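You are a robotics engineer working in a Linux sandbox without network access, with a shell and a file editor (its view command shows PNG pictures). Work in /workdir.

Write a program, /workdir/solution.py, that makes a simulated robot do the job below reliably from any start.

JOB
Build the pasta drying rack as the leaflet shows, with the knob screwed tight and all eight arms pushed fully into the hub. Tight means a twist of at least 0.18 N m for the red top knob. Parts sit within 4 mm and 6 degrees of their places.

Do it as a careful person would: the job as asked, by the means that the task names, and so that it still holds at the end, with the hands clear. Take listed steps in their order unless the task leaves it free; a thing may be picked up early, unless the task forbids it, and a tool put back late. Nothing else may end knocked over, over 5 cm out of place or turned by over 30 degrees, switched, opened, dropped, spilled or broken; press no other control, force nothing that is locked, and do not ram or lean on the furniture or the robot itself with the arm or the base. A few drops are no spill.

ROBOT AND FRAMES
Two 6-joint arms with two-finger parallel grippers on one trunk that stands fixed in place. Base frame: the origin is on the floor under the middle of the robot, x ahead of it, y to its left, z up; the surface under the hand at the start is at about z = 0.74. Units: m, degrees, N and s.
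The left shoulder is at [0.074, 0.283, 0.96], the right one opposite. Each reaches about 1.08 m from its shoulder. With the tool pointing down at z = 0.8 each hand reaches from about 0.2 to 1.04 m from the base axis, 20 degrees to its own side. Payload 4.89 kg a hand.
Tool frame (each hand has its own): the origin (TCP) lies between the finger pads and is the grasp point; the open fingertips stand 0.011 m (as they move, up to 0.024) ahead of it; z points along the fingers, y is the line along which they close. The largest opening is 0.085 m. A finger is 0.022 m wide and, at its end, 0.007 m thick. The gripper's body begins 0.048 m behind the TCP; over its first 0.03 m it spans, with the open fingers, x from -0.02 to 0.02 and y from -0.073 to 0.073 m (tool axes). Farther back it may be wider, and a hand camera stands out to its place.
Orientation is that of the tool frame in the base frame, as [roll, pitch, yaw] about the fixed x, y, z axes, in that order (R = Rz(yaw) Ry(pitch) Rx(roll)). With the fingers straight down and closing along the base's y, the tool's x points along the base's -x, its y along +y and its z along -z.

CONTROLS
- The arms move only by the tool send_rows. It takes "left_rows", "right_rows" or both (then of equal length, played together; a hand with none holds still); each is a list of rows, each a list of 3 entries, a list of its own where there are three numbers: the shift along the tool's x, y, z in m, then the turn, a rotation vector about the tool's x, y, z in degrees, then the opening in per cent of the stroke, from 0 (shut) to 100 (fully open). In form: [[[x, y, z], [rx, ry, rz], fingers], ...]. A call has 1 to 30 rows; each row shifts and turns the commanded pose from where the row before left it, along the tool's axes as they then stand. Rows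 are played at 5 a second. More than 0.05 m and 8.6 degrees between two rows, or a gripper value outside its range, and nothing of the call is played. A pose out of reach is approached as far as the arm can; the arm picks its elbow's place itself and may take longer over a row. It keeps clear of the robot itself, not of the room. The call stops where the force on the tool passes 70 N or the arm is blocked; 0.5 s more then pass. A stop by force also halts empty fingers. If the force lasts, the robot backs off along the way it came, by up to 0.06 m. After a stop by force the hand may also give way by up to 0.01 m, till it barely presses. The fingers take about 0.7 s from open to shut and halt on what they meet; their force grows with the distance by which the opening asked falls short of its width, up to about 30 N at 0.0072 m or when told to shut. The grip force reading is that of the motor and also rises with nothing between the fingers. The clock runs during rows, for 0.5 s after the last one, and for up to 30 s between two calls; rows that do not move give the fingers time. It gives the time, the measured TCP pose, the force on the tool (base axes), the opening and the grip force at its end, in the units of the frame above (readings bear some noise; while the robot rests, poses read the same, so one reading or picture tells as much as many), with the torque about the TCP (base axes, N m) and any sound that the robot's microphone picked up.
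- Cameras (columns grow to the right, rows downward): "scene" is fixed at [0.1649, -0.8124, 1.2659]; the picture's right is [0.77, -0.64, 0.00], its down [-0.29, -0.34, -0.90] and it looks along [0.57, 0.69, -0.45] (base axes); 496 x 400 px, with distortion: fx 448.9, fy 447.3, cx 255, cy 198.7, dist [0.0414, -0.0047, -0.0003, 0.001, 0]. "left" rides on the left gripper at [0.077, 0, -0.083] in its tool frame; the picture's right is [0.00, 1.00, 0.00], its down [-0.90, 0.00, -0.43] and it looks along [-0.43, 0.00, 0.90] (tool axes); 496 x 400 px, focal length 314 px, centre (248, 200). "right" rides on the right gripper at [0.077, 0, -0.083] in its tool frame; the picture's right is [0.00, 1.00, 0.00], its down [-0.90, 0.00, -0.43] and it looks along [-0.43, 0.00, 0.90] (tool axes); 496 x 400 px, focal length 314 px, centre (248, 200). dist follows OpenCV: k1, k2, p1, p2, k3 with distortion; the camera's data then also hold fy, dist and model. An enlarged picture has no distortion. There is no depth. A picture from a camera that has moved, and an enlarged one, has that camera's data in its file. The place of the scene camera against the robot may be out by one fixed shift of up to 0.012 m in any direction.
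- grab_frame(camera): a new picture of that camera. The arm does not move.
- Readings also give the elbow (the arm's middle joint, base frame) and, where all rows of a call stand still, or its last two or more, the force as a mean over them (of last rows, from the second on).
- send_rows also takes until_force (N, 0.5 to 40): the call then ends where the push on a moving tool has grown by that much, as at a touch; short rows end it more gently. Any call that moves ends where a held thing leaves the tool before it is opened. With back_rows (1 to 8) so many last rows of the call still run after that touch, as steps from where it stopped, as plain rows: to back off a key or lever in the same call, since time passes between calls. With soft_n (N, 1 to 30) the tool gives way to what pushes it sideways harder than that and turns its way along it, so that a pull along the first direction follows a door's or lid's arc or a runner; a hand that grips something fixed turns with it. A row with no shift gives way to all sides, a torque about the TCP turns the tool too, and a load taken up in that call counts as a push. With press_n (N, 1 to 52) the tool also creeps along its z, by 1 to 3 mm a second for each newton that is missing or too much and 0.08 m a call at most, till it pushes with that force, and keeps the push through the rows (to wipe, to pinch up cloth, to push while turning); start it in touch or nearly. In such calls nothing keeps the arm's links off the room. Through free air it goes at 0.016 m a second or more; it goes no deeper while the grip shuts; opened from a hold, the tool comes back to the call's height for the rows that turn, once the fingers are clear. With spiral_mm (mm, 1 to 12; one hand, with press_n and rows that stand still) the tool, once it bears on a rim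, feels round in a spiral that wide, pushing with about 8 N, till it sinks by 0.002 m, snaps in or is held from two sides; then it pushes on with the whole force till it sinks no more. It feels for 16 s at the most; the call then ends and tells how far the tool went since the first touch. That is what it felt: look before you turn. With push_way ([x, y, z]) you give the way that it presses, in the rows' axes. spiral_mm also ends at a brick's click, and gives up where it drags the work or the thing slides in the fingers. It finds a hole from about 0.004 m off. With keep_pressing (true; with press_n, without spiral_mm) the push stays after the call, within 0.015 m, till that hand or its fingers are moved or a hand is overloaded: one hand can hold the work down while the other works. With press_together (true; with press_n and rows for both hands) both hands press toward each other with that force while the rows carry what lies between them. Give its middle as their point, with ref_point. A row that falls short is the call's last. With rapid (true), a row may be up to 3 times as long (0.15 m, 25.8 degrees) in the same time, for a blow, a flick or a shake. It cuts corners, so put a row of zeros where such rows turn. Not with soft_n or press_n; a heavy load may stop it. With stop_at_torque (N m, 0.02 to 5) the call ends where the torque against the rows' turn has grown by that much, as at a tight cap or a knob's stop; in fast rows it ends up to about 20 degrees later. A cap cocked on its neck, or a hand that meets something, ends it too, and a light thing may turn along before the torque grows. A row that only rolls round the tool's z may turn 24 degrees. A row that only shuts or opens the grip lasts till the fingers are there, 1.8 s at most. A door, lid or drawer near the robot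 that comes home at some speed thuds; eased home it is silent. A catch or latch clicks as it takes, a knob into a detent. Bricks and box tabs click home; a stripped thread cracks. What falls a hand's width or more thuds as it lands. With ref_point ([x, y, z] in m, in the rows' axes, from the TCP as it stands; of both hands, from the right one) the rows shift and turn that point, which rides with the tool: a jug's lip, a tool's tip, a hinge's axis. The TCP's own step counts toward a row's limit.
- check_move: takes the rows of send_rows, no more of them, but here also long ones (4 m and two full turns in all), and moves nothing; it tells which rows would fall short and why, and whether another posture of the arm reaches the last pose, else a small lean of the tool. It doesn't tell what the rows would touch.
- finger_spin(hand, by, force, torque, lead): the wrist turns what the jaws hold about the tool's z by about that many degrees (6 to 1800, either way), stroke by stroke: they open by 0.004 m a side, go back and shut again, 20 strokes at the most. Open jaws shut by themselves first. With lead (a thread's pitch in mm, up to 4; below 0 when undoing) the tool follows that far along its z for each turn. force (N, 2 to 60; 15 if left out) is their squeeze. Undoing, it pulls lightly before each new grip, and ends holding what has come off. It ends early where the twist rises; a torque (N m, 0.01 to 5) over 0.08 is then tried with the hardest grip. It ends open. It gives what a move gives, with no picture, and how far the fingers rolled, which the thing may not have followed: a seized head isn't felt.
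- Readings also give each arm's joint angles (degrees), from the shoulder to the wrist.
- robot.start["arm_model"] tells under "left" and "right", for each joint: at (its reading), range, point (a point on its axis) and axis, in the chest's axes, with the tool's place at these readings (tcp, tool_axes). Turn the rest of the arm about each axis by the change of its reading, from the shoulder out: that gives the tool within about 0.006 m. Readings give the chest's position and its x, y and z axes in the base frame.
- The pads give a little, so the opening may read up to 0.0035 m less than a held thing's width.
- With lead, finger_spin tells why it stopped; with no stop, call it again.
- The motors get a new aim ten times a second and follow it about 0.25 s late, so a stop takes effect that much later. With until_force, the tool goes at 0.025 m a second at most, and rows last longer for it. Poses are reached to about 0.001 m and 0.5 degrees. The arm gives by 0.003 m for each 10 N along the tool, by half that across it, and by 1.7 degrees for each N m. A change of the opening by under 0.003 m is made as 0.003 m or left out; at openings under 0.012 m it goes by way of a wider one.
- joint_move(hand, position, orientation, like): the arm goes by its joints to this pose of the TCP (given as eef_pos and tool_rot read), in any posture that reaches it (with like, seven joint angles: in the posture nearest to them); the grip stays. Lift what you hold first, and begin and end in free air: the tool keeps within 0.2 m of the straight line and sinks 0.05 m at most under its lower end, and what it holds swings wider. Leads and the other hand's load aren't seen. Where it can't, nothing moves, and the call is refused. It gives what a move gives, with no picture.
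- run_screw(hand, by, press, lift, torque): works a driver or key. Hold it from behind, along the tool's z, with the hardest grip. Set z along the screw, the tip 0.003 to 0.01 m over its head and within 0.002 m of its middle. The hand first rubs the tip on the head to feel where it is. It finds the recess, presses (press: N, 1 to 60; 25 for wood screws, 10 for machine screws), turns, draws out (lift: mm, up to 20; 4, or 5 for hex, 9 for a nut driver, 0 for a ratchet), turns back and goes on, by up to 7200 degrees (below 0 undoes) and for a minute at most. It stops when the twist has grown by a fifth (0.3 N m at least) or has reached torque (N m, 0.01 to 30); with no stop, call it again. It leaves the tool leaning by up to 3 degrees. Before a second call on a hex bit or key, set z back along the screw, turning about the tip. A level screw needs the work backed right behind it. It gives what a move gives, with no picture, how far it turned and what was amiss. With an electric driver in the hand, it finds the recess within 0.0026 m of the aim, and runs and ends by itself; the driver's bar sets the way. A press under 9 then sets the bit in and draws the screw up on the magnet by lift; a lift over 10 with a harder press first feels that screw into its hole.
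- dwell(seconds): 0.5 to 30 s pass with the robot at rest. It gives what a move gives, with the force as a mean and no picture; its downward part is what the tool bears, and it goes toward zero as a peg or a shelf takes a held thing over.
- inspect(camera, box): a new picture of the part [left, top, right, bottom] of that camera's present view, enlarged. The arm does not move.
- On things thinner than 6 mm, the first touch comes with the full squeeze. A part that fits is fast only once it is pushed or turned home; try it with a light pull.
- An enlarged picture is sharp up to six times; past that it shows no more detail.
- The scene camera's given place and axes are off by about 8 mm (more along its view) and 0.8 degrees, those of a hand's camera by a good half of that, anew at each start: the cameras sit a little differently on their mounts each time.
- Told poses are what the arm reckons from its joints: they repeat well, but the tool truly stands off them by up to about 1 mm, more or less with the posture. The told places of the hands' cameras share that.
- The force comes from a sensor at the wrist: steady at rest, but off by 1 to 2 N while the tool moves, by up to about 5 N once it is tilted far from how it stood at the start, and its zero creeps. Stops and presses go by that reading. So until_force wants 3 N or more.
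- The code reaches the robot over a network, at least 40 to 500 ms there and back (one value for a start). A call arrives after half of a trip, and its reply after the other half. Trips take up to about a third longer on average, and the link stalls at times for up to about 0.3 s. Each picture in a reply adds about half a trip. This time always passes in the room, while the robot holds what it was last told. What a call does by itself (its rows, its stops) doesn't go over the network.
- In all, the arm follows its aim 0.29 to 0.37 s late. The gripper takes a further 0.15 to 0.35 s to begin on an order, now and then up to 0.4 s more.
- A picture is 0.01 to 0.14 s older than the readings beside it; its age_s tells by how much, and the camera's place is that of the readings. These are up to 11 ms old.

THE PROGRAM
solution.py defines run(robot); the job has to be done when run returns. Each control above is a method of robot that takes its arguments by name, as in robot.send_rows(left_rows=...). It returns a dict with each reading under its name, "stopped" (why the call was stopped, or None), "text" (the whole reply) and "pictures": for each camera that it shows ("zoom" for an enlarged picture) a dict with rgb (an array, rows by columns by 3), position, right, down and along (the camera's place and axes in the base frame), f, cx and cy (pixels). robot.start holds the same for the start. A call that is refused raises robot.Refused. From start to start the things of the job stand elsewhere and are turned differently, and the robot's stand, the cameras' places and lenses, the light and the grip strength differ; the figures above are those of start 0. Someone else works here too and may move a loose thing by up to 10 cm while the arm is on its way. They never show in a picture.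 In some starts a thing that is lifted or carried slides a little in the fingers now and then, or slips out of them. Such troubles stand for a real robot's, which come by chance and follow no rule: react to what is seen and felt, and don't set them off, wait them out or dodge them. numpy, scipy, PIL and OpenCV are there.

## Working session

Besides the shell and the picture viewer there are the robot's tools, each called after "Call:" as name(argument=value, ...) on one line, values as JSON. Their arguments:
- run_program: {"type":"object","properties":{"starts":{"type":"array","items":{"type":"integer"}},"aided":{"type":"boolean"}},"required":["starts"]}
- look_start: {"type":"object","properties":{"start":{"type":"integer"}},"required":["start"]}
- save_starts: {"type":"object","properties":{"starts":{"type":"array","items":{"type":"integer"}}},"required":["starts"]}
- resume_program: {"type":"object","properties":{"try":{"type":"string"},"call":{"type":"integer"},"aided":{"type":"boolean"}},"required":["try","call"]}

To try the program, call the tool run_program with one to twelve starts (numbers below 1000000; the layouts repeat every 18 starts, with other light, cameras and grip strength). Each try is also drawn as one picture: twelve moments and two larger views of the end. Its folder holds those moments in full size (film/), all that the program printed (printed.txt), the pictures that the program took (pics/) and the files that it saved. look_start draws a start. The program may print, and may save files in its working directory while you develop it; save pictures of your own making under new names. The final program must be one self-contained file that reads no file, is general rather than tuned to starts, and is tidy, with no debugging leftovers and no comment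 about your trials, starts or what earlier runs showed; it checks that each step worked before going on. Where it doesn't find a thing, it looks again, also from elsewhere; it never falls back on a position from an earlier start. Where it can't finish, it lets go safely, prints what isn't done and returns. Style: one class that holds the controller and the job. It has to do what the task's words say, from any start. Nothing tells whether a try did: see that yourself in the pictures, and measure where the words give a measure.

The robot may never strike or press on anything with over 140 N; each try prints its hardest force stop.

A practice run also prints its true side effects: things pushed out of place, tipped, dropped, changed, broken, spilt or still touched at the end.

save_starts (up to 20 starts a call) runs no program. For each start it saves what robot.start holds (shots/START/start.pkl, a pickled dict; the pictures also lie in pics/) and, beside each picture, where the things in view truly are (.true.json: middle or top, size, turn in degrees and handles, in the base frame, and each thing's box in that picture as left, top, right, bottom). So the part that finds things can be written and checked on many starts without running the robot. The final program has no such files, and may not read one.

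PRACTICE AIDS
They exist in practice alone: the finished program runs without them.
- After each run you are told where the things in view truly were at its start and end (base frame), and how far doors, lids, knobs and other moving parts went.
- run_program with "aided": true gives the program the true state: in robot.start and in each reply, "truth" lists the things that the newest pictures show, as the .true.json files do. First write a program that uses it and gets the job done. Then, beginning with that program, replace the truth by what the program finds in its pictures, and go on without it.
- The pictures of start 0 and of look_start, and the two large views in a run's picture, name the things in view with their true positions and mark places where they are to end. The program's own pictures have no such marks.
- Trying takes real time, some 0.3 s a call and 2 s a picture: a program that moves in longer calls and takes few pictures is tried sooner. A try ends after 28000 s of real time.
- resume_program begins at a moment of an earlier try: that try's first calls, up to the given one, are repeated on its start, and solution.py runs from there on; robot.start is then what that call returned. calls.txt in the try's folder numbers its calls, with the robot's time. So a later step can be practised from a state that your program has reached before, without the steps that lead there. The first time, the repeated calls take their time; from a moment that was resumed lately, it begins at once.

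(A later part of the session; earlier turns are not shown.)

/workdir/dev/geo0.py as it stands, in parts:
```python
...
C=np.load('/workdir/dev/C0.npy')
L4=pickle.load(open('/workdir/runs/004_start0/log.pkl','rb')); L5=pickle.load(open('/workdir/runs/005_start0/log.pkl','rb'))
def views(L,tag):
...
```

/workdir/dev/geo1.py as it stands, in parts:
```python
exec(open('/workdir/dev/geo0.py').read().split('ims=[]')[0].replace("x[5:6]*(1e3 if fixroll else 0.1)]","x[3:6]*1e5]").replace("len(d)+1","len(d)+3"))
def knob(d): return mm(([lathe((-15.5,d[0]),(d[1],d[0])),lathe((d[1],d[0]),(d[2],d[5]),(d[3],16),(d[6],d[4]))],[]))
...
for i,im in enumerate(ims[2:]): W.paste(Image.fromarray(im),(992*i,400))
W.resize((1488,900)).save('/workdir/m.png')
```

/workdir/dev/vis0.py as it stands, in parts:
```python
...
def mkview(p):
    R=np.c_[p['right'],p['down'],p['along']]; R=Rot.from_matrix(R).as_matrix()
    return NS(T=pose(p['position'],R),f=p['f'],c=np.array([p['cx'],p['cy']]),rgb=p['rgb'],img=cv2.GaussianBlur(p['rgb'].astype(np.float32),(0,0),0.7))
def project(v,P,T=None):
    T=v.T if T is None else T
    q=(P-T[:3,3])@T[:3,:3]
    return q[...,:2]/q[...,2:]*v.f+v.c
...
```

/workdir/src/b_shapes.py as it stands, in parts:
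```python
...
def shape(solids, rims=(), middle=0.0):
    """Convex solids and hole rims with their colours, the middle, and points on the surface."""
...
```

Call:
run_program(starts=[0,1,2,3,4,5,6,7,8], aided=true)

```text
start 0: the program ran to its end; ended at 10 s after 9 calls; force stops 0; side effects: none; picture: runs/006_start0/film.png
truly, at the start (base frame, m): lower rack foot middle [0.763, -0.024, 0.754], turned -92.0 degrees; upper rack foot middle [0.748, -0.51, 0.754], turned 85.0 degrees; turned rack post middle [0.908, -0.195, 0.757], turned 162.0 degrees; red rack hub middle [0.579, -0.216, 0.754], turned -94.0 degrees; wooden collar middle [0.687, -0.308, 0.746], turned 136.0 degrees; drying arm middle [0.725, 0.362, 0.761], turned 180.0 degrees; drying arm middle [0.772, 0.43, 0.746], turned -23.0 degrees; drying arm middle [0.578, 0.08, 0.746], turned -52.0 degrees; drying arm middle [0.891, 0.017, 0.746], turned -143.0 degrees; drying arm middle [0.725, 0.234, 0.761], turned 180.0 degrees; drying arm middle [0.666, -0.076, 0.746], turned -127.0 degrees; drying arm middle [0.661, 0.33, 0.757], turned -179.0 degrees; drying arm middle [0.725, 0.138, 0.761], turned 180.0 degrees; red top knob middle [0.752, -0.212, 0.755], turned 79.0 degrees
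truly, at the end (base frame, m): lower rack foot middle [0.763, -0.024, 0.754], turned -92.0 degrees; upper rack foot middle [0.748, -0.51, 0.754], turned 85.0 degrees; turned rack post middle [0.908, -0.195, 0.757], turned 162.0 degrees; red rack hub middle [0.579, -0.216, 0.754], turned -94.0 degrees; wooden collar middle [0.687, -0.308, 0.746], turned 136.0 degrees; drying arm middle [0.725, 0.362, 0.761], turned 180.0 degrees; drying arm middle [0.772, 0.43, 0.746], turned -23.0 degrees; drying arm middle [0.578, 0.08, 0.746], turned -52.0 degrees; drying arm middle [0.891, 0.017, 0.746], turned -143.0 degrees; drying arm middle [0.725, 0.234, 0.761], turned 180.0 degrees; drying arm middle [0.666, -0.076, 0.746], turned -127.0 degrees; drying arm middle [0.661, 0.33, 0.757], turned -179.0 degrees; drying arm middle [0.725, 0.138, 0.761], turned 180.0 degrees; red top knob middle [0.752, -0.212, 0.755], turned 79.0 degrees

start 1: the program ran to its end; ended at 12 s after 9 calls; force stops 0; side effects: none; picture: runs/006_start1/film.png
truly, at the start (base frame, m): lower rack foot middle [0.617, -0.078, 0.754], turned -11.0 degrees; upper rack foot middle [0.541, -0.429, 0.754], turned -6.0 degrees; turned rack post middle [0.873, -0.436, 0.757], turned -14.0 degrees; red rack hub middle [0.687, -0.369, 0.754], turned -134.0 degrees; wooden collar middle [0.707, -0.444, 0.746], turned 179.0 degrees; drying arm middle [0.695, 0.444, 0.746], turned -179.0 degrees; drying arm middle [0.675, 0.33, 0.761], turned -180.0 degrees; drying arm middle [0.751, 0.108, 0.746], turned 16.0 degrees; drying arm middle [0.811, 0.01, 0.746], turned -161.0 degrees; drying arm middle [0.632, 0.41, 0.746], turned -178.0 degrees; drying arm middle [0.52, 0.068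, 0.746], turned -101.0 degrees; drying arm middle [0.675, 0.17, 0.761], turned -180.0 degrees; drying arm middle [0.785, -0.126, 0.746], turned 109.0 degrees; red top knob middle [0.665, -0.158, 0.755], turned -59.0 degrees
truly, at the end (base frame, m): lower rack foot middle [0.617, -0.078, 0.754], turned -11.0 degrees; upper rack foot middle [0.541, -0.429, 0.754], turned -6.0 degrees; turned rack post middle [0.873, -0.436, 0.757], turned -14.0 degrees; red rack hub middle [0.687, -0.369, 0.754], turned -134.0 degrees; wooden collar middle [0.707, -0.444, 0.746], turned 179.0 degrees; drying arm middle [0.695, 0.444, 0.746], turned -179.0 degrees; drying arm middle [0.675, 0.33, 0.761], turned -180.0 degrees; drying arm middle [0.751, 0.108, 0.746], turned 16.0 degrees; drying arm middle [0.811, 0.01, 0.746], turned -161.0 degrees; drying arm middle [0.632, 0.41, 0.746], turned -178.0 degrees; drying arm middle [0.52, 0.068, 0.746], turned -101.0 degrees; drying arm middle [0.675, 0.17, 0.761], turned -180.0 degrees; drying arm middle [0.785, -0.126, 0.746], turned 109.0 degrees; red top knob middle [0.665, -0.158, 0.755], turned -59.0 degrees

start 2: the program ran to its end; ended at 12 s after 9 calls; force stops 0; side effects: none; picture: runs/006_start2/film.png
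truly, at the start (base frame, m): lower rack foot middle [0.735, -0.087, 0.754], turned -164.0 degrees; upper rack foot middle [0.535, -0.504, 0.754], turned 21.0 degrees; turned rack post middle [0.641, -0.343, 0.757], turned -1.0 degrees; red rack hub middle [0.748, -0.219, 0.754], turned 103.0 degrees; wooden collar middle [0.579, -0.216, 0.746], turned -41.0 degrees; drying arm middle [0.606, 0.455, 0.746], turned -61.0 degrees; drying arm middle [0.625, 0.33, 0.761], turned -180.0 degrees; drying arm middle [0.541, 0.043, 0.746], turned -112.0 degrees; drying arm middle [0.625, 0.266, 0.761], turned -180.0 degrees; drying arm middle [0.753, 0.067, 0.746], turned 68.0 degrees; drying arm middle [0.627, 0.137, 0.761], turned -180.0 degrees; drying arm middle [0.521, 0.357, 0.746], turned 93.0 degrees; drying arm middle [0.481, -0.168, 0.746], turned 67.0 degrees; red top knob middle [0.73, -0.316, 0.755], turned -170.0 degrees; leaflet middle [0.968, -0.107, 0.873], turned -89.0 degrees
truly, at the end (base frame, m): lower rack foot middle [0.735, -0.087, 0.754], turned -164.0 degrees; upper rack foot middle [0.535, -0.504, 0.754], turned 21.0 degrees; turned rack post middle [0.641, -0.343, 0.757], turned -1.0 degrees; red rack hub middle [0.748, -0.219, 0.754], turned 103.0 degrees; wooden collar middle [0.579, -0.216, 0.746], turned -41.0 degrees; drying arm middle [0.606, 0.455, 0.746], turned -61.0 degrees; drying arm middle [0.625, 0.33, 0.761], turned -180.0 degrees; drying arm middle [0.541, 0.043, 0.746], turned -112.0 degrees; drying arm middle [0.625, 0.266, 0.761], turned -180.0 degrees; drying arm middle [0.753, 0.067, 0.746], turned 68.0 degrees; drying arm middle [0.627, 0.137, 0.761], turned -180.0 degrees; drying arm middle [0.521, 0.357, 0.746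], turned 93.0 degrees; drying arm middle [0.481, -0.168, 0.746], turned 67.0 degrees; red top knob middle [0.73, -0.316, 0.755], turned -170.0 degrees

start 3: the program ran to its end; ended at 11 s after 9 calls; force stops 0; side effects: none; picture: runs/006_start3/film.png
truly, at the start (base frame, m): lower rack foot middle [0.619, 0.044, 0.754], turned 70.0 degrees; upper rack foot middle [0.722, -0.158, 0.754], turned 78.0 degrees; turned rack post middle [0.881, -0.138, 0.757], turned 55.0 degrees; red rack hub middle [0.823, -0.378, 0.754], turned -12.0 degrees; wooden collar middle [0.855, -0.049, 0.746], turned -28.0 degrees; drying arm middle [0.725, 0.462, 0.761], turned 180.0 degrees; drying arm middle [0.781, 0.101, 0.746], turned -149.0 degrees; drying arm middle [0.835, 0.345, 0.746], turned 97.0 degrees; drying arm middle [0.784, 0.2, 0.746], turned 170.0 degrees; drying arm middle [0.725, 0.334, 0.761], turned 180.0 degrees; drying arm middle [0.673, 0.53, 0.746], turned -8.0 degrees; drying arm middle [0.725, 0.27, 0.761], turned 180.0 degrees; drying arm middle [0.627, 0.388, 0.746], turned -89.0 degrees; red top knob middle [0.586, -0.406, 0.755], turned 170.0 degrees
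truly, at the end (base frame, m): lower rack foot middle [0.619, 0.044, 0.754], turned 70.0 degrees; upper rack foot middle [0.722, -0.158, 0.754], turned 78.0 degrees; turned rack post middle [0.881, -0.138, 0.757], turned 55.0 degrees; red rack hub middle [0.823, -0.378, 0.754], turned -12.0 degrees; wooden collar middle [0.855, -0.049, 0.746], turned -28.0 degrees; drying arm middle [0.725, 0.462, 0.761], turned 180.0 degrees; drying arm middle [0.781, 0.101, 0.746], turned -149.0 degrees; drying arm middle [0.835, 0.345, 0.746], turned 97.0 degrees; drying arm middle [0.784, 0.2, 0.746], turned 170.0 degrees; drying arm middle [0.725, 0.334, 0.761], turned 180.0 degrees; drying arm middle [0.673, 0.53, 0.746], turned -8.0 degrees; drying arm middle [0.725, 0.27, 0.761], turned 180.0 degrees; drying arm middle [0.627, 0.388, 0.746], turned -89.0 degrees; red top knob middle [0.586, -0.406, 0.755], turned 170.0 degrees

start 4: the program ran to its end; ended at 16 s after 9 calls; force stops 0; side effects: none; picture: runs/006_start4/film.png
truly, at the start (base frame, m): lower rack foot middle [0.804, -0.04, 0.754], turned -156.0 degrees; upper rack foot middle [0.716, -0.256, 0.754], turned 98.0 degrees; turned rack post middle [0.932, -0.026, 0.757], turned 2.0 degrees; red rack hub middle [0.68, -0.42, 0.754], turned -122.0 degrees; wooden collar middle [0.97, -0.365, 0.746], turned -86.0 degrees; drying arm middle [0.716, 0.403, 0.746], turned 138.0 degrees; drying arm middle [0.57, 0.115, 0.746], turned 80.0 degrees; drying arm middle [0.828, 0.1, 0.746], turned -179.0 degrees; drying arm middle [0.78, 0.216, 0.746], turned -80.0 degrees; drying arm middle [0.574, 0.024, 0.746], turned -178.0 degrees; drying arm middle [0.692, 0.119, 0.751], turned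 -98.0 degrees; drying arm middle [0.559, -0.148, 0.746], turned 47.0 degrees; drying arm middle [0.608, -0.052, 0.746], turned 4.0 degrees; red top knob middle [0.659, -0.558, 0.755], turned -21.0 degrees
truly, at the end (base frame, m): lower rack foot middle [0.804, -0.04, 0.754], turned -156.0 degrees; upper rack foot middle [0.716, -0.256, 0.754], turned 98.0 degrees; turned rack post middle [0.932, -0.026, 0.757], turned 2.0 degrees; red rack hub middle [0.68, -0.42, 0.754], turned -122.0 degrees; wooden collar middle [0.97, -0.365, 0.746], turned -86.0 degrees; drying arm middle [0.716, 0.403, 0.746], turned 138.0 degrees; drying arm middle [0.57, 0.115, 0.746], turned 80.0 degrees; drying arm middle [0.828, 0.1, 0.746], turned -179.0 degrees; drying arm middle [0.78, 0.216, 0.746], turned -80.0 degrees; drying arm middle [0.574, 0.024, 0.746], turned -178.0 degrees; drying arm middle [0.692, 0.119, 0.751], turned -98.0 degrees; drying arm middle [0.559, -0.148, 0.746], turned 47.0 degrees; drying arm middle [0.608, -0.052, 0.746], turned 4.0 degrees; red top knob middle [0.659, -0.558, 0.755], turned -21.0 degrees

start 5: the program ran to its end; ended at 16 s after 9 calls; force stops 0; side effects: none; picture: runs/006_start5/film.png
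truly, at the start (base frame, m): lower rack foot middle [0.75, -0.147, 0.754], turned -92.0 degrees; upper rack foot middle [0.925, -0.496, 0.754], turned -10.0 degrees; turned rack post middle [0.611, -0.351, 0.757], turned 155.0 degrees; red rack hub middle [0.81, -0.48, 0.754], turned 43.0 degrees; wooden collar middle [0.854, -0.123, 0.746], turned -31.0 degrees; drying arm middle [0.612, 0.317, 0.746], turned 91.0 degrees; drying arm middle [0.716, 0.396, 0.746], turned 178.0 degrees; drying arm middle [0.725, 0.298, 0.761], turned 180.0 degrees; drying arm middle [0.725, 0.266, 0.761], turned 180.0 degrees; drying arm middle [0.645, -0.063, 0.746], turned 49.0 degrees; drying arm middle [0.849, 0.155, 0.746], turned 72.0 degrees; drying arm middle [0.615, 0.17, 0.746], turned 55.0 degrees; drying arm middle [0.842, -0.11, 0.757], turned -52.0 degrees; red top knob middle [0.887, -0.296, 0.755], turned -169.0 degrees
truly, at the end (base frame, m): lower rack foot middle [0.75, -0.147, 0.754], turned -92.0 degrees; upper rack foot middle [0.925, -0.496, 0.754], turned -10.0 degrees; turned rack post middle [0.611, -0.351, 0.757], turned 155.0 degrees; red rack hub middle [0.81, -0.48, 0.754], turned 43.0 degrees; wooden collar middle [0.854, -0.123, 0.746], turned -31.0 degrees; drying arm middle [0.612, 0.317, 0.746], turned 91.0 degrees; drying arm middle [0.716, 0.396, 0.746], turned 178.0 degrees; drying arm middle [0.725, 0.298, 0.761], turned 180.0 degrees; drying arm middle [0.725, 0.266, 0.761], turned 180.0 degrees; drying arm middle [0.645, -0.063, 0.746], turned 49.0 degrees; drying arm middle [0.849, 0.155, 0.746], turned 72.0 degrees; drying arm middle [0.615, 0.17, 0.746], turned 55.0 degrees; drying arm middle [0.842, -0.11, 0.757], turned -52.0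 degrees; red top knob middle [0.887, -0.296, 0.755], turned -169.0 degrees

start 6: the program ran to its end; ended at 12 s after 9 calls; force stops 0; side effects: none; picture: runs/006_start6/film.png
truly, at the start (base frame, m): lower rack foot middle [0.658, -0.057, 0.754], turned -81.0 degrees; upper rack foot middle [0.698, -0.219, 0.754], turned 86.0 degrees; turned rack post middle [0.761, -0.335, 0.757], turned -89.0 degrees; red rack hub middle [0.494, -0.322, 0.754], turned 146.0 degrees; wooden collar middle [0.639, -0.423, 0.746], turned 118.0 degrees; drying arm middle [0.518, 0.34, 0.746], turned -101.0 degrees; drying arm middle [0.674, 0.415, 0.746], turned -171.0 degrees; drying arm middle [0.565, 0.202, 0.746], turned -94.0 degrees; drying arm middle [0.612, 0.096, 0.746], turned 9.0 degrees; drying arm middle [0.747, 0.018, 0.746], turned -93.0 degrees; drying arm middle [0.555, -0.082, 0.746], turned 126.0 degrees; drying arm middle [0.49, 0.164, 0.746], turned 108.0 degrees; drying arm middle [0.505, 0.033, 0.746], turned 180.0 degrees; red top knob middle [0.531, -0.401, 0.755], turned 138.0 degrees
truly, at the end (base frame, m): lower rack foot middle [0.658, -0.057, 0.754], turned -81.0 degrees; upper rack foot middle [0.698, -0.219, 0.754], turned 86.0 degrees; turned rack post middle [0.761, -0.335, 0.757], turned -89.0 degrees; red rack hub middle [0.494, -0.322, 0.754], turned 146.0 degrees; wooden collar middle [0.639, -0.423, 0.746], turned 118.0 degrees; drying arm middle [0.518, 0.34, 0.746], turned -101.0 degrees; drying arm middle [0.674, 0.415, 0.746], turned -171.0 degrees; drying arm middle [0.565, 0.202, 0.746], turned -94.0 degrees; drying arm middle [0.612, 0.096, 0.746], turned 9.0 degrees; drying arm middle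 [0.747, 0.018, 0.746], turned -93.0 degrees; drying arm middle [0.555, -0.082, 0.746], turned 126.0 degrees; drying arm middle [0.49, 0.164, 0.746], turned 108.0 degrees; drying arm middle [0.505, 0.033, 0.746], turned 180.0 degrees; red top knob middle [0.531, -0.401, 0.755], turned 138.0 degrees

start 7: the program ran to its end; ended at 17 s after 9 calls; force stops 0; side effects: none; picture: runs/006_start7/film.png
truly, at the start (base frame, m): lower rack foot middle [0.872, 0.036, 0.754], turned -74.0 degrees; upper rack foot middle [0.82, -0.163, 0.754], turned -34.0 degrees; turned rack post middle [0.777, -0.051, 0.766], turned -164.0 degrees; red rack hub middle [0.678, -0.473, 0.754], turned 87.0 degrees; wooden collar middle [0.658, -0.04, 0.746], turned 82.0 degrees; drying arm middle [0.678, 0.453, 0.746], turned -167.0 degrees; drying arm middle [0.599, 0.344, 0.746], turned -35.0 degrees; drying arm middle [0.725, 0.298, 0.761], turned 180.0 degrees; drying arm middle [0.725, 0.266, 0.761], turned 180.0 degrees; drying arm middle [0.604, 0.098, 0.746], turned -113.0 degrees; drying arm middle [0.774, -0.016, 0.746], turned 87.0 degrees; drying arm middle [0.725, 0.17, 0.761], turned 180.0 degrees; drying arm middle [0.867, 0.171, 0.746], turned 134.0 degrees; red top knob middle [0.704, -0.399, 0.755], turned 20.0 degrees
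truly, at the end (base frame, m): lower rack foot middle [0.872, 0.036, 0.754], turned -74.0 degrees; upper rack foot middle [0.82, -0.163, 0.754], turned -34.0 degrees; turned rack post middle [0.777, -0.051, 0.766], turned -164.0 degrees; red rack hub middle [0.678, -0.473, 0.754], turned 87.0 degrees; wooden collar middle [0.658, -0.04, 0.746], turned 82.0 degrees; drying arm middle [0.678, 0.453, 0.746], turned -167.0 degrees; drying arm middle [0.599, 0.344, 0.746], turned -35.0 degrees; drying arm middle [0.725, 0.298, 0.761], turned 180.0 degrees; drying arm middle [0.725, 0.266, 0.761], turned 180.0 degrees; drying arm middle [0.604, 0.098, 0.746], turned -113.0 degrees; drying arm middle [0.774, -0.016, 0.746], turned 87.0 degrees; drying arm middle [0.725, 0.17, 0.761], turned 180.0 degrees; drying arm middle [0.867, 0.171, 0.746], turned 134.0 degrees; red top knob middle [0.704, -0.399, 0.755], turned 20.0 degrees

start 8: the program ran to its end; ended at 13 s after 9 calls; force stops 0; side effects: none; picture: runs/006_start8/film.png
truly, at the start (base frame, m): lower rack foot middle [0.709, -0.014, 0.754], turned -86.0 degrees; upper rack foot middle [0.97, -0.434, 0.754], turned 102.0 degrees; turned rack post middle [0.844, -0.17, 0.757], turned -150.0 degrees; red rack hub middle [0.567, -0.22, 0.754], turned 133.0 degrees; wooden collar middle [0.774, -0.166, 0.746], turned -26.0 degrees; drying arm middle [0.675, 0.362, 0.761], turned -180.0 degrees; drying arm middle [0.574, 0.268, 0.746], turned -84.0 degrees; drying arm middle [0.675, 0.298, 0.761], turned -180.0 degrees; drying arm middle [0.675, 0.266, 0.761], turned -180.0 degrees; drying arm middle [0.791, -0.005, 0.746], turned 106.0 degrees; drying arm middle [0.588, 0.12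, 0.746], turned 55.0 degrees; drying arm middle [0.702, 0.448, 0.746], turned -162.0 degrees; drying arm middle [0.533, -0.009, 0.746], turned -137.0 degrees; red top knob middle [0.68, -0.352, 0.755], turned 25.0 degrees
truly, at the end (base frame, m): lower rack foot middle [0.709, -0.014, 0.754], turned -86.0 degrees; upper rack foot middle [0.97, -0.434, 0.754], turned 102.0 degrees; turned rack post middle [0.844, -0.17, 0.757], turned -150.0 degrees; red rack hub middle [0.567, -0.22, 0.754], turned 133.0 degrees; wooden collar middle [0.774, -0.166, 0.746], turned -26.0 degrees; drying arm middle [0.675, 0.362, 0.761], turned -180.0 degrees; drying arm middle [0.574, 0.268, 0.746], turned -84.0 degrees; drying arm middle [0.675, 0.298, 0.761], turned -180.0 degrees; drying arm middle [0.675, 0.266, 0.761], turned -180.0 degrees; drying arm middle [0.791, -0.005, 0.746], turned 106.0 degrees; drying arm middle [0.588, 0.12, 0.746], turned 55.0 degrees; drying arm middle [0.702, 0.448, 0.746], turned -162.0 degrees; drying arm middle [0.533, -0.009, 0.746], turned -137.0 degrees; red top knob middle [0.68, -0.352, 0.755], turned 25.0 degrees
```

Call:
run_program(starts=[9,10,11,12,13,14,15,16,17], aided=true)

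```text
start 9: the program ran to its end; ended at 11 s after 9 calls; force stops 0; side effects: none; picture: runs/007_start9/film.png
truly, at the start (base frame, m): lower rack foot middle [0.897, -0.186, 0.754], turned -104.0 degrees; upper rack foot middle [0.645, -0.172, 0.754], turned 30.0 degrees; turned rack post middle [0.573, -0.504, 0.756], turned 23.0 degrees; red rack hub middle [0.773, -0.316, 0.754], turned -174.0 degrees; wooden collar middle [0.584, -0.435, 0.746], turned -14.0 degrees; drying arm middle [0.646, 0.425, 0.746], turned -64.0 degrees; drying arm middle [0.773, 0.397, 0.75], turned 35.0 degrees; drying arm middle [0.725, 0.298, 0.761], turned 180.0 degrees; drying arm middle [0.725, 0.266, 0.761], turned 180.0 degrees; drying arm middle [0.808, 0.019, 0.746], turned -117.0 degrees; drying arm middle [0.854, 0.149, 0.746], turned -9.0 degrees; drying arm middle [0.729, 0.086, 0.75], turned -104.0 degrees; drying arm middle [0.596, 0.145, 0.746], turned -71.0 degrees; red top knob middle [0.687, -0.472, 0.755], turned -22.0 degrees
truly, at the end (base frame, m): lower rack foot middle [0.897, -0.186, 0.754], turned -104.0 degrees; upper rack foot middle [0.645, -0.172, 0.754], turned 30.0 degrees; turned rack post middle [0.573, -0.504, 0.756], turned 23.0 degrees; red rack hub middle [0.773, -0.316, 0.754], turned -174.0 degrees; wooden collar middle [0.584, -0.435, 0.746], turned -14.0 degrees; drying arm middle [0.646, 0.425, 0.746], turned -64.0 degrees; drying arm middle [0.773, 0.397, 0.75], turned 35.0 degrees; drying arm middle [0.725, 0.298, 0.761], turned 180.0 degrees; drying arm middle [0.725, 0.266, 0.761], turned 180.0 degrees; drying arm middle [0.808, 0.019, 0.746], turned -117.0 degrees; drying arm middle [0.854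, 0.149, 0.746], turned -9.0 degrees; drying arm middle [0.729, 0.086, 0.75], turned -104.0 degrees; drying arm middle [0.596, 0.145, 0.746], turned -71.0 degrees; red top knob middle [0.687, -0.472, 0.755], turned -22.0 degrees

start 10: the program ran to its end; ended at 12 s after 9 calls; force stops 0; side effects: none; picture: runs/007_start10/film.png
truly, at the start (base frame, m): lower rack foot middle [0.77, 0.05, 0.754], turned -90.0 degrees; upper rack foot middle [0.645, -0.095, 0.754], turned -143.0 degrees; turned rack post middle [0.832, -0.371, 0.757], turned 97.0 degrees; red rack hub middle [0.854, -0.198, 0.754], turned -10.0 degrees; wooden collar middle [0.769, -0.126, 0.746], turned 100.0 degrees; drying arm middle [0.785, 0.511, 0.746], turned 152.0 degrees; drying arm middle [0.725, 0.43, 0.761], turned 180.0 degrees; drying arm middle [0.665, 0.147, 0.746], turned -79.0 degrees; drying arm middle [0.844, 0.103, 0.746], turned -107.0 degrees; drying arm middle [0.592, 0.225, 0.746], turned -113.0 degrees; drying arm middle [0.66, 0.368, 0.757], turned 176.0 degrees; drying arm middle [0.725, 0.27, 0.761], turned 180.0 degrees; drying arm middle [0.725, 0.238, 0.761], turned 180.0 degrees; red top knob middle [0.637, -0.42, 0.755], turned 143.0 degrees
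truly, at the end (base frame, m): lower rack foot middle [0.77, 0.05, 0.754], turned -90.0 degrees; upper rack foot middle [0.645, -0.095, 0.754], turned -143.0 degrees; turned rack post middle [0.832, -0.371, 0.757], turned 97.0 degrees; red rack hub middle [0.854, -0.198, 0.754], turned -10.0 degrees; wooden collar middle [0.769, -0.126, 0.746], turned 100.0 degrees; drying arm middle [0.785, 0.511, 0.746], turned 152.0 degrees; drying arm middle [0.725, 0.43, 0.761], turned 180.0 degrees; drying arm middle [0.665, 0.147, 0.746], turned -79.0 degrees; drying arm middle [0.844, 0.103, 0.746], turned -107.0 degrees; drying arm middle [0.592, 0.225, 0.746], turned -113.0 degrees; drying arm middle [0.66, 0.368, 0.757], turned 176.0 degrees; drying arm middle [0.725, 0.27, 0.761], turned 180.0 degrees; drying arm middle [0.725, 0.238, 0.761], turned 180.0 degrees; red top knob middle [0.637, -0.42, 0.755], turned 143.0 degrees

start 11: the program ran to its end; ended at 13 s after 9 calls; force stops 0; side effects: none; picture: runs/007_start11/film.png
truly, at the start (base frame, m): lower rack foot middle [0.688, -0.081, 0.754], turned 81.0 degrees; upper rack foot middle [0.819, -0.311, 0.754], turned -93.0 degrees; turned rack post middle [0.735, -0.447, 0.757], turned -165.0 degrees; red rack hub middle [0.62, -0.325, 0.754], turned 135.0 degrees; wooden collar middle [0.817, -0.135, 0.746], turned 160.0 degrees; drying arm middle [0.695, 0.404, 0.746], turned 54.0 degrees; drying arm middle [0.62, 0.295, 0.746], turned 88.0 degrees; drying arm middle [0.725, 0.298, 0.761], turned 180.0 degrees; drying arm middle [0.826, -0.008, 0.746], turned 65.0 degrees; drying arm middle [0.725, 0.234, 0.761], turned 180.0 degrees; drying arm middle [0.725, 0.202, 0.761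], turned 180.0 degrees; drying arm middle [0.814, -0.136, 0.757], turned 147.0 degrees; drying arm middle [0.854, 0.183, 0.746], turned -116.0 degrees; red top knob middle [0.795, -0.217, 0.755], turned -114.0 degrees
truly, at the end (base frame, m): lower rack foot middle [0.688, -0.081, 0.754], turned 81.0 degrees; upper rack foot middle [0.819, -0.311, 0.754], turned -93.0 degrees; turned rack post middle [0.735, -0.447, 0.757], turned -165.0 degrees; red rack hub middle [0.62, -0.325, 0.754], turned 135.0 degrees; wooden collar middle [0.817, -0.135, 0.746], turned 160.0 degrees; drying arm middle [0.695, 0.404, 0.746], turned 54.0 degrees; drying arm middle [0.62, 0.295, 0.746], turned 88.0 degrees; drying arm middle [0.725, 0.298, 0.761], turned 180.0 degrees; drying arm middle [0.826, -0.008, 0.746], turned 65.0 degrees; drying arm middle [0.725, 0.234, 0.761], turned 180.0 degrees; drying arm middle [0.725, 0.202, 0.761], turned 180.0 degrees; drying arm middle [0.814, -0.136, 0.757], turned 147.0 degrees; drying arm middle [0.854, 0.183, 0.746], turned -116.0 degrees; red top knob middle [0.795, -0.217, 0.755], turned -114.0 degrees

start 12: the program ran to its end; ended at 14 s after 9 calls; force stops 0; side effects: none; picture: runs/007_start12/film.png
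truly, at the start (base frame, m): lower rack foot middle [0.674, 0.007, 0.754], turned 170.0 degrees; upper rack foot middle [0.854, -0.233, 0.754], turned -53.0 degrees; turned rack post middle [0.887, -0.386, 0.757], turned -49.0 degrees; red rack hub middle [0.657, -0.137, 0.754], turned -4.0 degrees; wooden collar middle [0.614, -0.345, 0.746], turned 153.0 degrees; drying arm middle [0.841, 0.244, 0.746], turned -82.0 degrees; drying arm middle [0.613, 0.435, 0.746], turned -18.0 degrees; drying arm middle [0.725, 0.348, 0.761], turned -180.0 degrees; drying arm middle [0.789, 0.474, 0.746], turned 113.0 degrees; drying arm middle [0.725, 0.284, 0.761], turned -180.0 degrees; drying arm middle [0.602, 0.285, 0.746], turned -103.0 degrees; drying arm middle [0.702, 0.107, 0.746], turned 176.0 degrees; drying arm middle [0.725, 0.188, 0.761], turned -180.0 degrees; red top knob middle [0.594, -0.226, 0.755], turned 61.0 degrees
truly, at the end (base frame, m): lower rack foot middle [0.674, 0.007, 0.754], turned 170.0 degrees; upper rack foot middle [0.854, -0.233, 0.754], turned -53.0 degrees; turned rack post middle [0.887, -0.386, 0.757], turned -49.0 degrees; red rack hub middle [0.657, -0.137, 0.754], turned -4.0 degrees; wooden collar middle [0.614, -0.345, 0.746], turned 153.0 degrees; drying arm middle [0.841, 0.244, 0.746], turned -82.0 degrees; drying arm middle [0.613, 0.435, 0.746], turned -18.0 degrees; drying arm middle [0.725, 0.348, 0.761], turned -180.0 degrees; drying arm middle [0.789, 0.474, 0.746], turned 113.0 degrees; drying arm middle [0.725, 0.284, 0.761], turned -180.0 degrees; drying arm middle [0.602, 0.285, 0.746], turned -103.0 degrees; drying arm middle [0.702, 0.107, 0.746], turned 176.0 degrees; drying arm middle [0.725, 0.188, 0.761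], turned -180.0 degrees; red top knob middle [0.594, -0.226, 0.755], turned 61.0 degrees

start 13: the program ran to its end; ended at 13 s after 9 calls; force stops 0; side effects: none; picture: runs/007_start13/film.png
truly, at the start (base frame, m): lower rack foot middle [0.758, 0.107, 0.754], turned 93.0 degrees; upper rack foot middle [0.685, -0.437, 0.754], turned 106.0 degrees; turned rack post middle [0.674, -0.1, 0.757], turned -73.0 degrees; red rack hub middle [0.658, -0.233, 0.754], turned -36.0 degrees; wooden collar middle [0.885, -0.151, 0.746], turned 2.0 degrees; drying arm middle [0.659, 0.526, 0.746], turned 12.0 degrees; drying arm middle [0.725, 0.43, 0.761], turned 180.0 degrees; drying arm middle [0.824, 0.369, 0.746], turned 84.0 degrees; drying arm middle [0.574, 0.232, 0.746], turned -79.0 degrees; drying arm middle [0.82, 0.127, 0.746], turned 85.0 degrees; drying arm middle [0.725, 0.302, 0.761], turned 180.0 degrees; drying arm middle [0.725, 0.27, 0.761], turned 180.0 degrees; drying arm middle [0.695, -0.037, 0.746], turned -2.0 degrees; red top knob middle [0.748, -0.231, 0.755], turned 158.0 degrees
truly, at the end (base frame, m): lower rack foot middle [0.758, 0.107, 0.754], turned 93.0 degrees; upper rack foot middle [0.685, -0.437, 0.754], turned 106.0 degrees; turned rack post middle [0.674, -0.1, 0.757], turned -73.0 degrees; red rack hub middle [0.658, -0.233, 0.754], turned -36.0 degrees; wooden collar middle [0.885, -0.151, 0.746], turned 2.0 degrees; drying arm middle [0.659, 0.526, 0.746], turned 12.0 degrees; drying arm middle [0.725, 0.43, 0.761], turned 180.0 degrees; drying arm middle [0.824, 0.369, 0.746], turned 84.0 degrees; drying arm middle [0.574, 0.232, 0.746], turned -79.0 degrees; drying arm middle [0.82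, 0.127, 0.746], turned 85.0 degrees; drying arm middle [0.725, 0.302, 0.761], turned 180.0 degrees; drying arm middle [0.725, 0.27, 0.761], turned 180.0 degrees; drying arm middle [0.695, -0.037, 0.746], turned -2.0 degrees; red top knob middle [0.748, -0.231, 0.755], turned 158.0 degrees

start 14: the program ran to its end; ended at 12 s after 9 calls; force stops 0; side effects: none; picture: runs/007_start14/film.png
truly, at the start (base frame, m): lower rack foot middle [0.748, -0.009, 0.754], turned -93.0 degrees; upper rack foot middle [0.676, -0.256, 0.754], turned 82.0 degrees; turned rack post middle [0.653, -0.523, 0.757], turned -93.0 degrees; red rack hub middle [0.842, -0.232, 0.754], turned -90.0 degrees; wooden collar middle [0.597, -0.179, 0.746], turned -143.0 degrees; drying arm middle [0.614, 0.289, 0.746], turned -104.0 degrees; drying arm middle [0.749, 0.446, 0.746], turned 56.0 degrees; drying arm middle [0.725, 0.298, 0.761], turned 180.0 degrees; drying arm middle [0.725, 0.266, 0.761], turned 180.0 degrees; drying arm middle [0.864, 0.062, 0.746], turned 57.0 degrees; drying arm middle [0.626, 0.076, 0.746], turned 113.0 degrees; drying arm middle [0.725, 0.17, 0.761], turned 180.0 degrees; drying arm middle [0.629, -0.111, 0.746], turned 88.0 degrees; red top knob middle [0.916, -0.374, 0.755], turned 79.0 degrees
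truly, at the end (base frame, m): lower rack foot middle [0.748, -0.009, 0.754], turned -93.0 degrees; upper rack foot middle [0.676, -0.256, 0.754], turned 82.0 degrees; turned rack post middle [0.653, -0.523, 0.757], turned -93.0 degrees; red rack hub middle [0.842, -0.232, 0.754], turned -90.0 degrees; wooden collar middle [0.597, -0.179, 0.746], turned -143.0 degrees; drying arm middle [0.614, 0.289, 0.746], turned -104.0 degrees; drying arm middle [0.749, 0.446, 0.746], turned 56.0 degrees; drying arm middle [0.725, 0.298, 0.761], turned 180.0 degrees; drying arm middle [0.725, 0.266, 0.761], turned 180.0 degrees; drying arm middle [0.864, 0.062, 0.746], turned 57.0 degrees; drying arm middle [0.626, 0.076, 0.746], turned 113.0 degrees; drying arm middle [0.725, 0.17, 0.761], turned 180.0 degrees; drying arm middle [0.629, -0.111, 0.746], turned 88.0 degrees; red top knob middle [0.916, -0.374, 0.755], turned 79.0 degrees

start 15: the program ran to its end; ended at 14 s after 9 calls; force stops 0; side effects: none; picture: runs/007_start15/film.png
truly, at the start (base frame, m): lower rack foot middle [0.67, -0.05, 0.754], turned -90.0 degrees; upper rack foot middle [0.549, -0.06, 0.754], turned 34.0 degrees; turned rack post middle [0.682, -0.205, 0.757], turned -110.0 degrees; red rack hub middle [0.718, -0.287, 0.754], turned -28.0 degrees; wooden collar middle [0.769, -0.085, 0.746], turned 103.0 degrees; drying arm middle [0.625, 0.362, 0.761], turned 180.0 degrees; drying arm middle [0.625, 0.411, 0.746], turned -166.0 degrees; drying arm middle [0.625, 0.298, 0.761], turned 180.0 degrees; drying arm middle [0.625, 0.266, 0.761], turned 180.0 degrees; drying arm middle [0.625, 0.234, 0.761], turned 180.0 degrees; drying arm middle [0.625, 0.202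, 0.761], turned 180.0 degrees; drying arm middle [0.744, 0.062, 0.746], turned -108.0 degrees; drying arm middle [0.503, 0.196, 0.746], turned -81.0 degrees; red top knob middle [0.538, -0.311, 0.755], turned -157.0 degrees; leaflet middle [0.99, -0.143, 0.873], turned -88.0 degrees
truly, at the end (base frame, m): lower rack foot middle [0.67, -0.05, 0.754], turned -90.0 degrees; upper rack foot middle [0.549, -0.06, 0.754], turned 34.0 degrees; turned rack post middle [0.682, -0.205, 0.757], turned -110.0 degrees; red rack hub middle [0.718, -0.287, 0.754], turned -28.0 degrees; wooden collar middle [0.769, -0.085, 0.746], turned 103.0 degrees; drying arm middle [0.625, 0.362, 0.761], turned 180.0 degrees; drying arm middle [0.625, 0.411, 0.746], turned -166.0 degrees; drying arm middle [0.625, 0.298, 0.761], turned 180.0 degrees; drying arm middle [0.625, 0.266, 0.761], turned 180.0 degrees; drying arm middle [0.625, 0.234, 0.761], turned 180.0 degrees; drying arm middle [0.625, 0.202, 0.761], turned 180.0 degrees; drying arm middle [0.744, 0.062, 0.746], turned -108.0 degrees; drying arm middle [0.503, 0.196, 0.746], turned -81.0 degrees; red top knob middle [0.538, -0.311, 0.755], turned -157.0 degrees

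start 16: the program ran to its end; ended at 14 s after 9 calls; force stops 0; side effects: none; picture: runs/007_start16/film.png
truly, at the start (base frame, m): lower rack foot middle [0.778, -0.026, 0.754], turned -97.0 degrees; upper rack foot middle [0.771, -0.203, 0.754], turned -73.0 degrees; turned rack post middle [0.69, -0.43, 0.757], turned 177.0 degrees; red rack hub middle [0.629, -0.365, 0.754], turned -101.0 degrees; wooden collar middle [0.586, -0.064, 0.746], turned 170.0 degrees; drying arm middle [0.725, 0.362, 0.761], turned 180.0 degrees; drying arm middle [0.71, 0.428, 0.746], turned 4.0 degrees; drying arm middle [0.591, 0.191, 0.746], turned -56.0 degrees; drying arm middle [0.725, 0.266, 0.761], turned 180.0 degrees; drying arm middle [0.725, 0.234, 0.761], turned 180.0 degrees; drying arm middle [0.603, 0.083, 0.746], turned -20.0 degrees; drying arm middle [0.687, -0.056, 0.746], turned 69.0 degrees; drying arm middle [0.866, 0.068, 0.746], turned -78.0 degrees; red top knob middle [0.625, -0.452, 0.755], turned 45.0 degrees
truly, at the end (base frame, m): lower rack foot middle [0.778, -0.026, 0.754], turned -97.0 degrees; upper rack foot middle [0.771, -0.203, 0.754], turned -73.0 degrees; turned rack post middle [0.69, -0.43, 0.757], turned 177.0 degrees; red rack hub middle [0.629, -0.365, 0.754], turned -101.0 degrees; wooden collar middle [0.586, -0.064, 0.746], turned 170.0 degrees; drying arm middle [0.725, 0.362, 0.761], turned 180.0 degrees; drying arm middle [0.71, 0.428, 0.746], turned 4.0 degrees; drying arm middle [0.591, 0.191, 0.746], turned -56.0 degrees; drying arm middle [0.725, 0.266, 0.761], turned 180.0 degrees; drying arm middle [0.725, 0.234, 0.761], turned 180.0 degrees; drying arm middle [0.603, 0.083, 0.746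], turned -20.0 degrees; drying arm middle [0.687, -0.056, 0.746], turned 69.0 degrees; drying arm middle [0.866, 0.068, 0.746], turned -78.0 degrees; red top knob middle [0.625, -0.452, 0.755], turned 45.0 degrees

start 17: the program ran to its end; ended at 12 s after 9 calls; force stops 0; side effects: none; picture: runs/007_start17/film.png
truly, at the start (base frame, m): lower rack foot middle [0.724, -0.065, 0.754], turned 137.0 degrees; upper rack foot middle [0.542, -0.492, 0.754], turned 151.0 degrees; turned rack post middle [0.716, -0.449, 0.757], turned 45.0 degrees; red rack hub middle [0.496, -0.18, 0.754], turned -152.0 degrees; wooden collar middle [0.484, -0.102, 0.746], turned 43.0 degrees; drying arm middle [0.721, 0.254, 0.746], turned -95.0 degrees; drying arm middle [0.566, 0.453, 0.746], turned -113.0 degrees; drying arm middle [0.625, 0.298, 0.761], turned 180.0 degrees; drying arm middle [0.625, 0.266, 0.761], turned 180.0 degrees; drying arm middle [0.49, 0.039, 0.746], turned 111.0 degrees; drying arm middle [0.625, 0.202, 0.761], turned 180.0 degrees; drying arm middle [0.625, 0.17, 0.761], turned 180.0 degrees; drying arm middle [0.579, -0.024, 0.746], turned -78.0 degrees; red top knob middle [0.681, -0.224, 0.755], turned 112.0 degrees
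truly, at the end (base frame, m): lower rack foot middle [0.724, -0.065, 0.754], turned 137.0 degrees; upper rack foot middle [0.542, -0.492, 0.754], turned 151.0 degrees; turned rack post middle [0.716, -0.449, 0.757], turned 45.0 degrees; red rack hub middle [0.496, -0.18, 0.754], turned -152.0 degrees; wooden collar middle [0.484, -0.102, 0.746], turned 43.0 degrees; drying arm middle [0.721, 0.254, 0.746], turned -95.0 degrees; drying arm middle [0.566, 0.453, 0.746], turned -113.0 degrees; drying arm middle [0.625, 0.298, 0.761], turned 180.0 degrees; drying arm middle [0.625, 0.266, 0.761], turned 180.0 degrees; drying arm middle [0.49, 0.039, 0.746], turned 111.0 degrees; drying arm middle [0.625, 0.202, 0.761], turned 180.0 degrees; drying arm middle [0.625, 0.17, 0.761], turned 180.0 degrees; drying arm middle [0.579, -0.024, 0.746], turned -78.0 degrees; red top knob middle [0.681, -0.224, 0.755], turned 112.0 degrees
```

```bash
cd /workdir; cat > dev/ortho0.py <<'E'
import sys; sys.path.insert(0,'/workdir/dev')
from vis0 import *
import glob
from PIL import Image
xs=np.arange(1.3,0.3,-0.003); ys=np.arange(0.8,-0.9,-0.003)
G=np.stack([*np.meshgrid(xs,ys,indexing='ij'),np.full((len(xs),len(ys)),0.745)],-1)
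W=Image.new('RGB',(len(ys)*3,len(xs)*6))
for s in range(18):
    d=sorted(glob.glob(f'/workdir/runs/00[67]_start{s}'))[0]
    L=pickle.load(open(d+'/log.pkl','rb')); out=np.zeros(G.shape,np.uint8); best=np.full(G.shape[:2],9.)
    for l in L:
        v=mkview(l[2]); uv=project(v,G).astype(np.float32)
        im=cv2.remap(v.rgb,uv[...,0]-.5,uv[...,1]-.5,cv2.INTER_LINEAR)
        c=np.abs(G[...,1]-v.T[1,3])+9*((uv<0).any(-1)|(uv>(496,400)).any(-1))
        m=c<best; out[m]=im[m]; best[m]=c[m]
    for x in (0.4,0.6,0.8,1.0,1.2): out[int((1.3-x)/.003),::6]=255
    for y in (-.8,-.6,-.4,-.2,0,.2,.4,.6): out[::6,int((.8-y)/.003)]=255
    cv2.putText(out,str(s),(5,25),0,0.9,(255,255,0),2)
    W.paste(Image.fromarray(out),(len(ys)*(s%3),len(xs)*(s//3)))
W.save('/workdir/m.png')
E
python3 dev/ortho0.py
```

```text
(no output)
```

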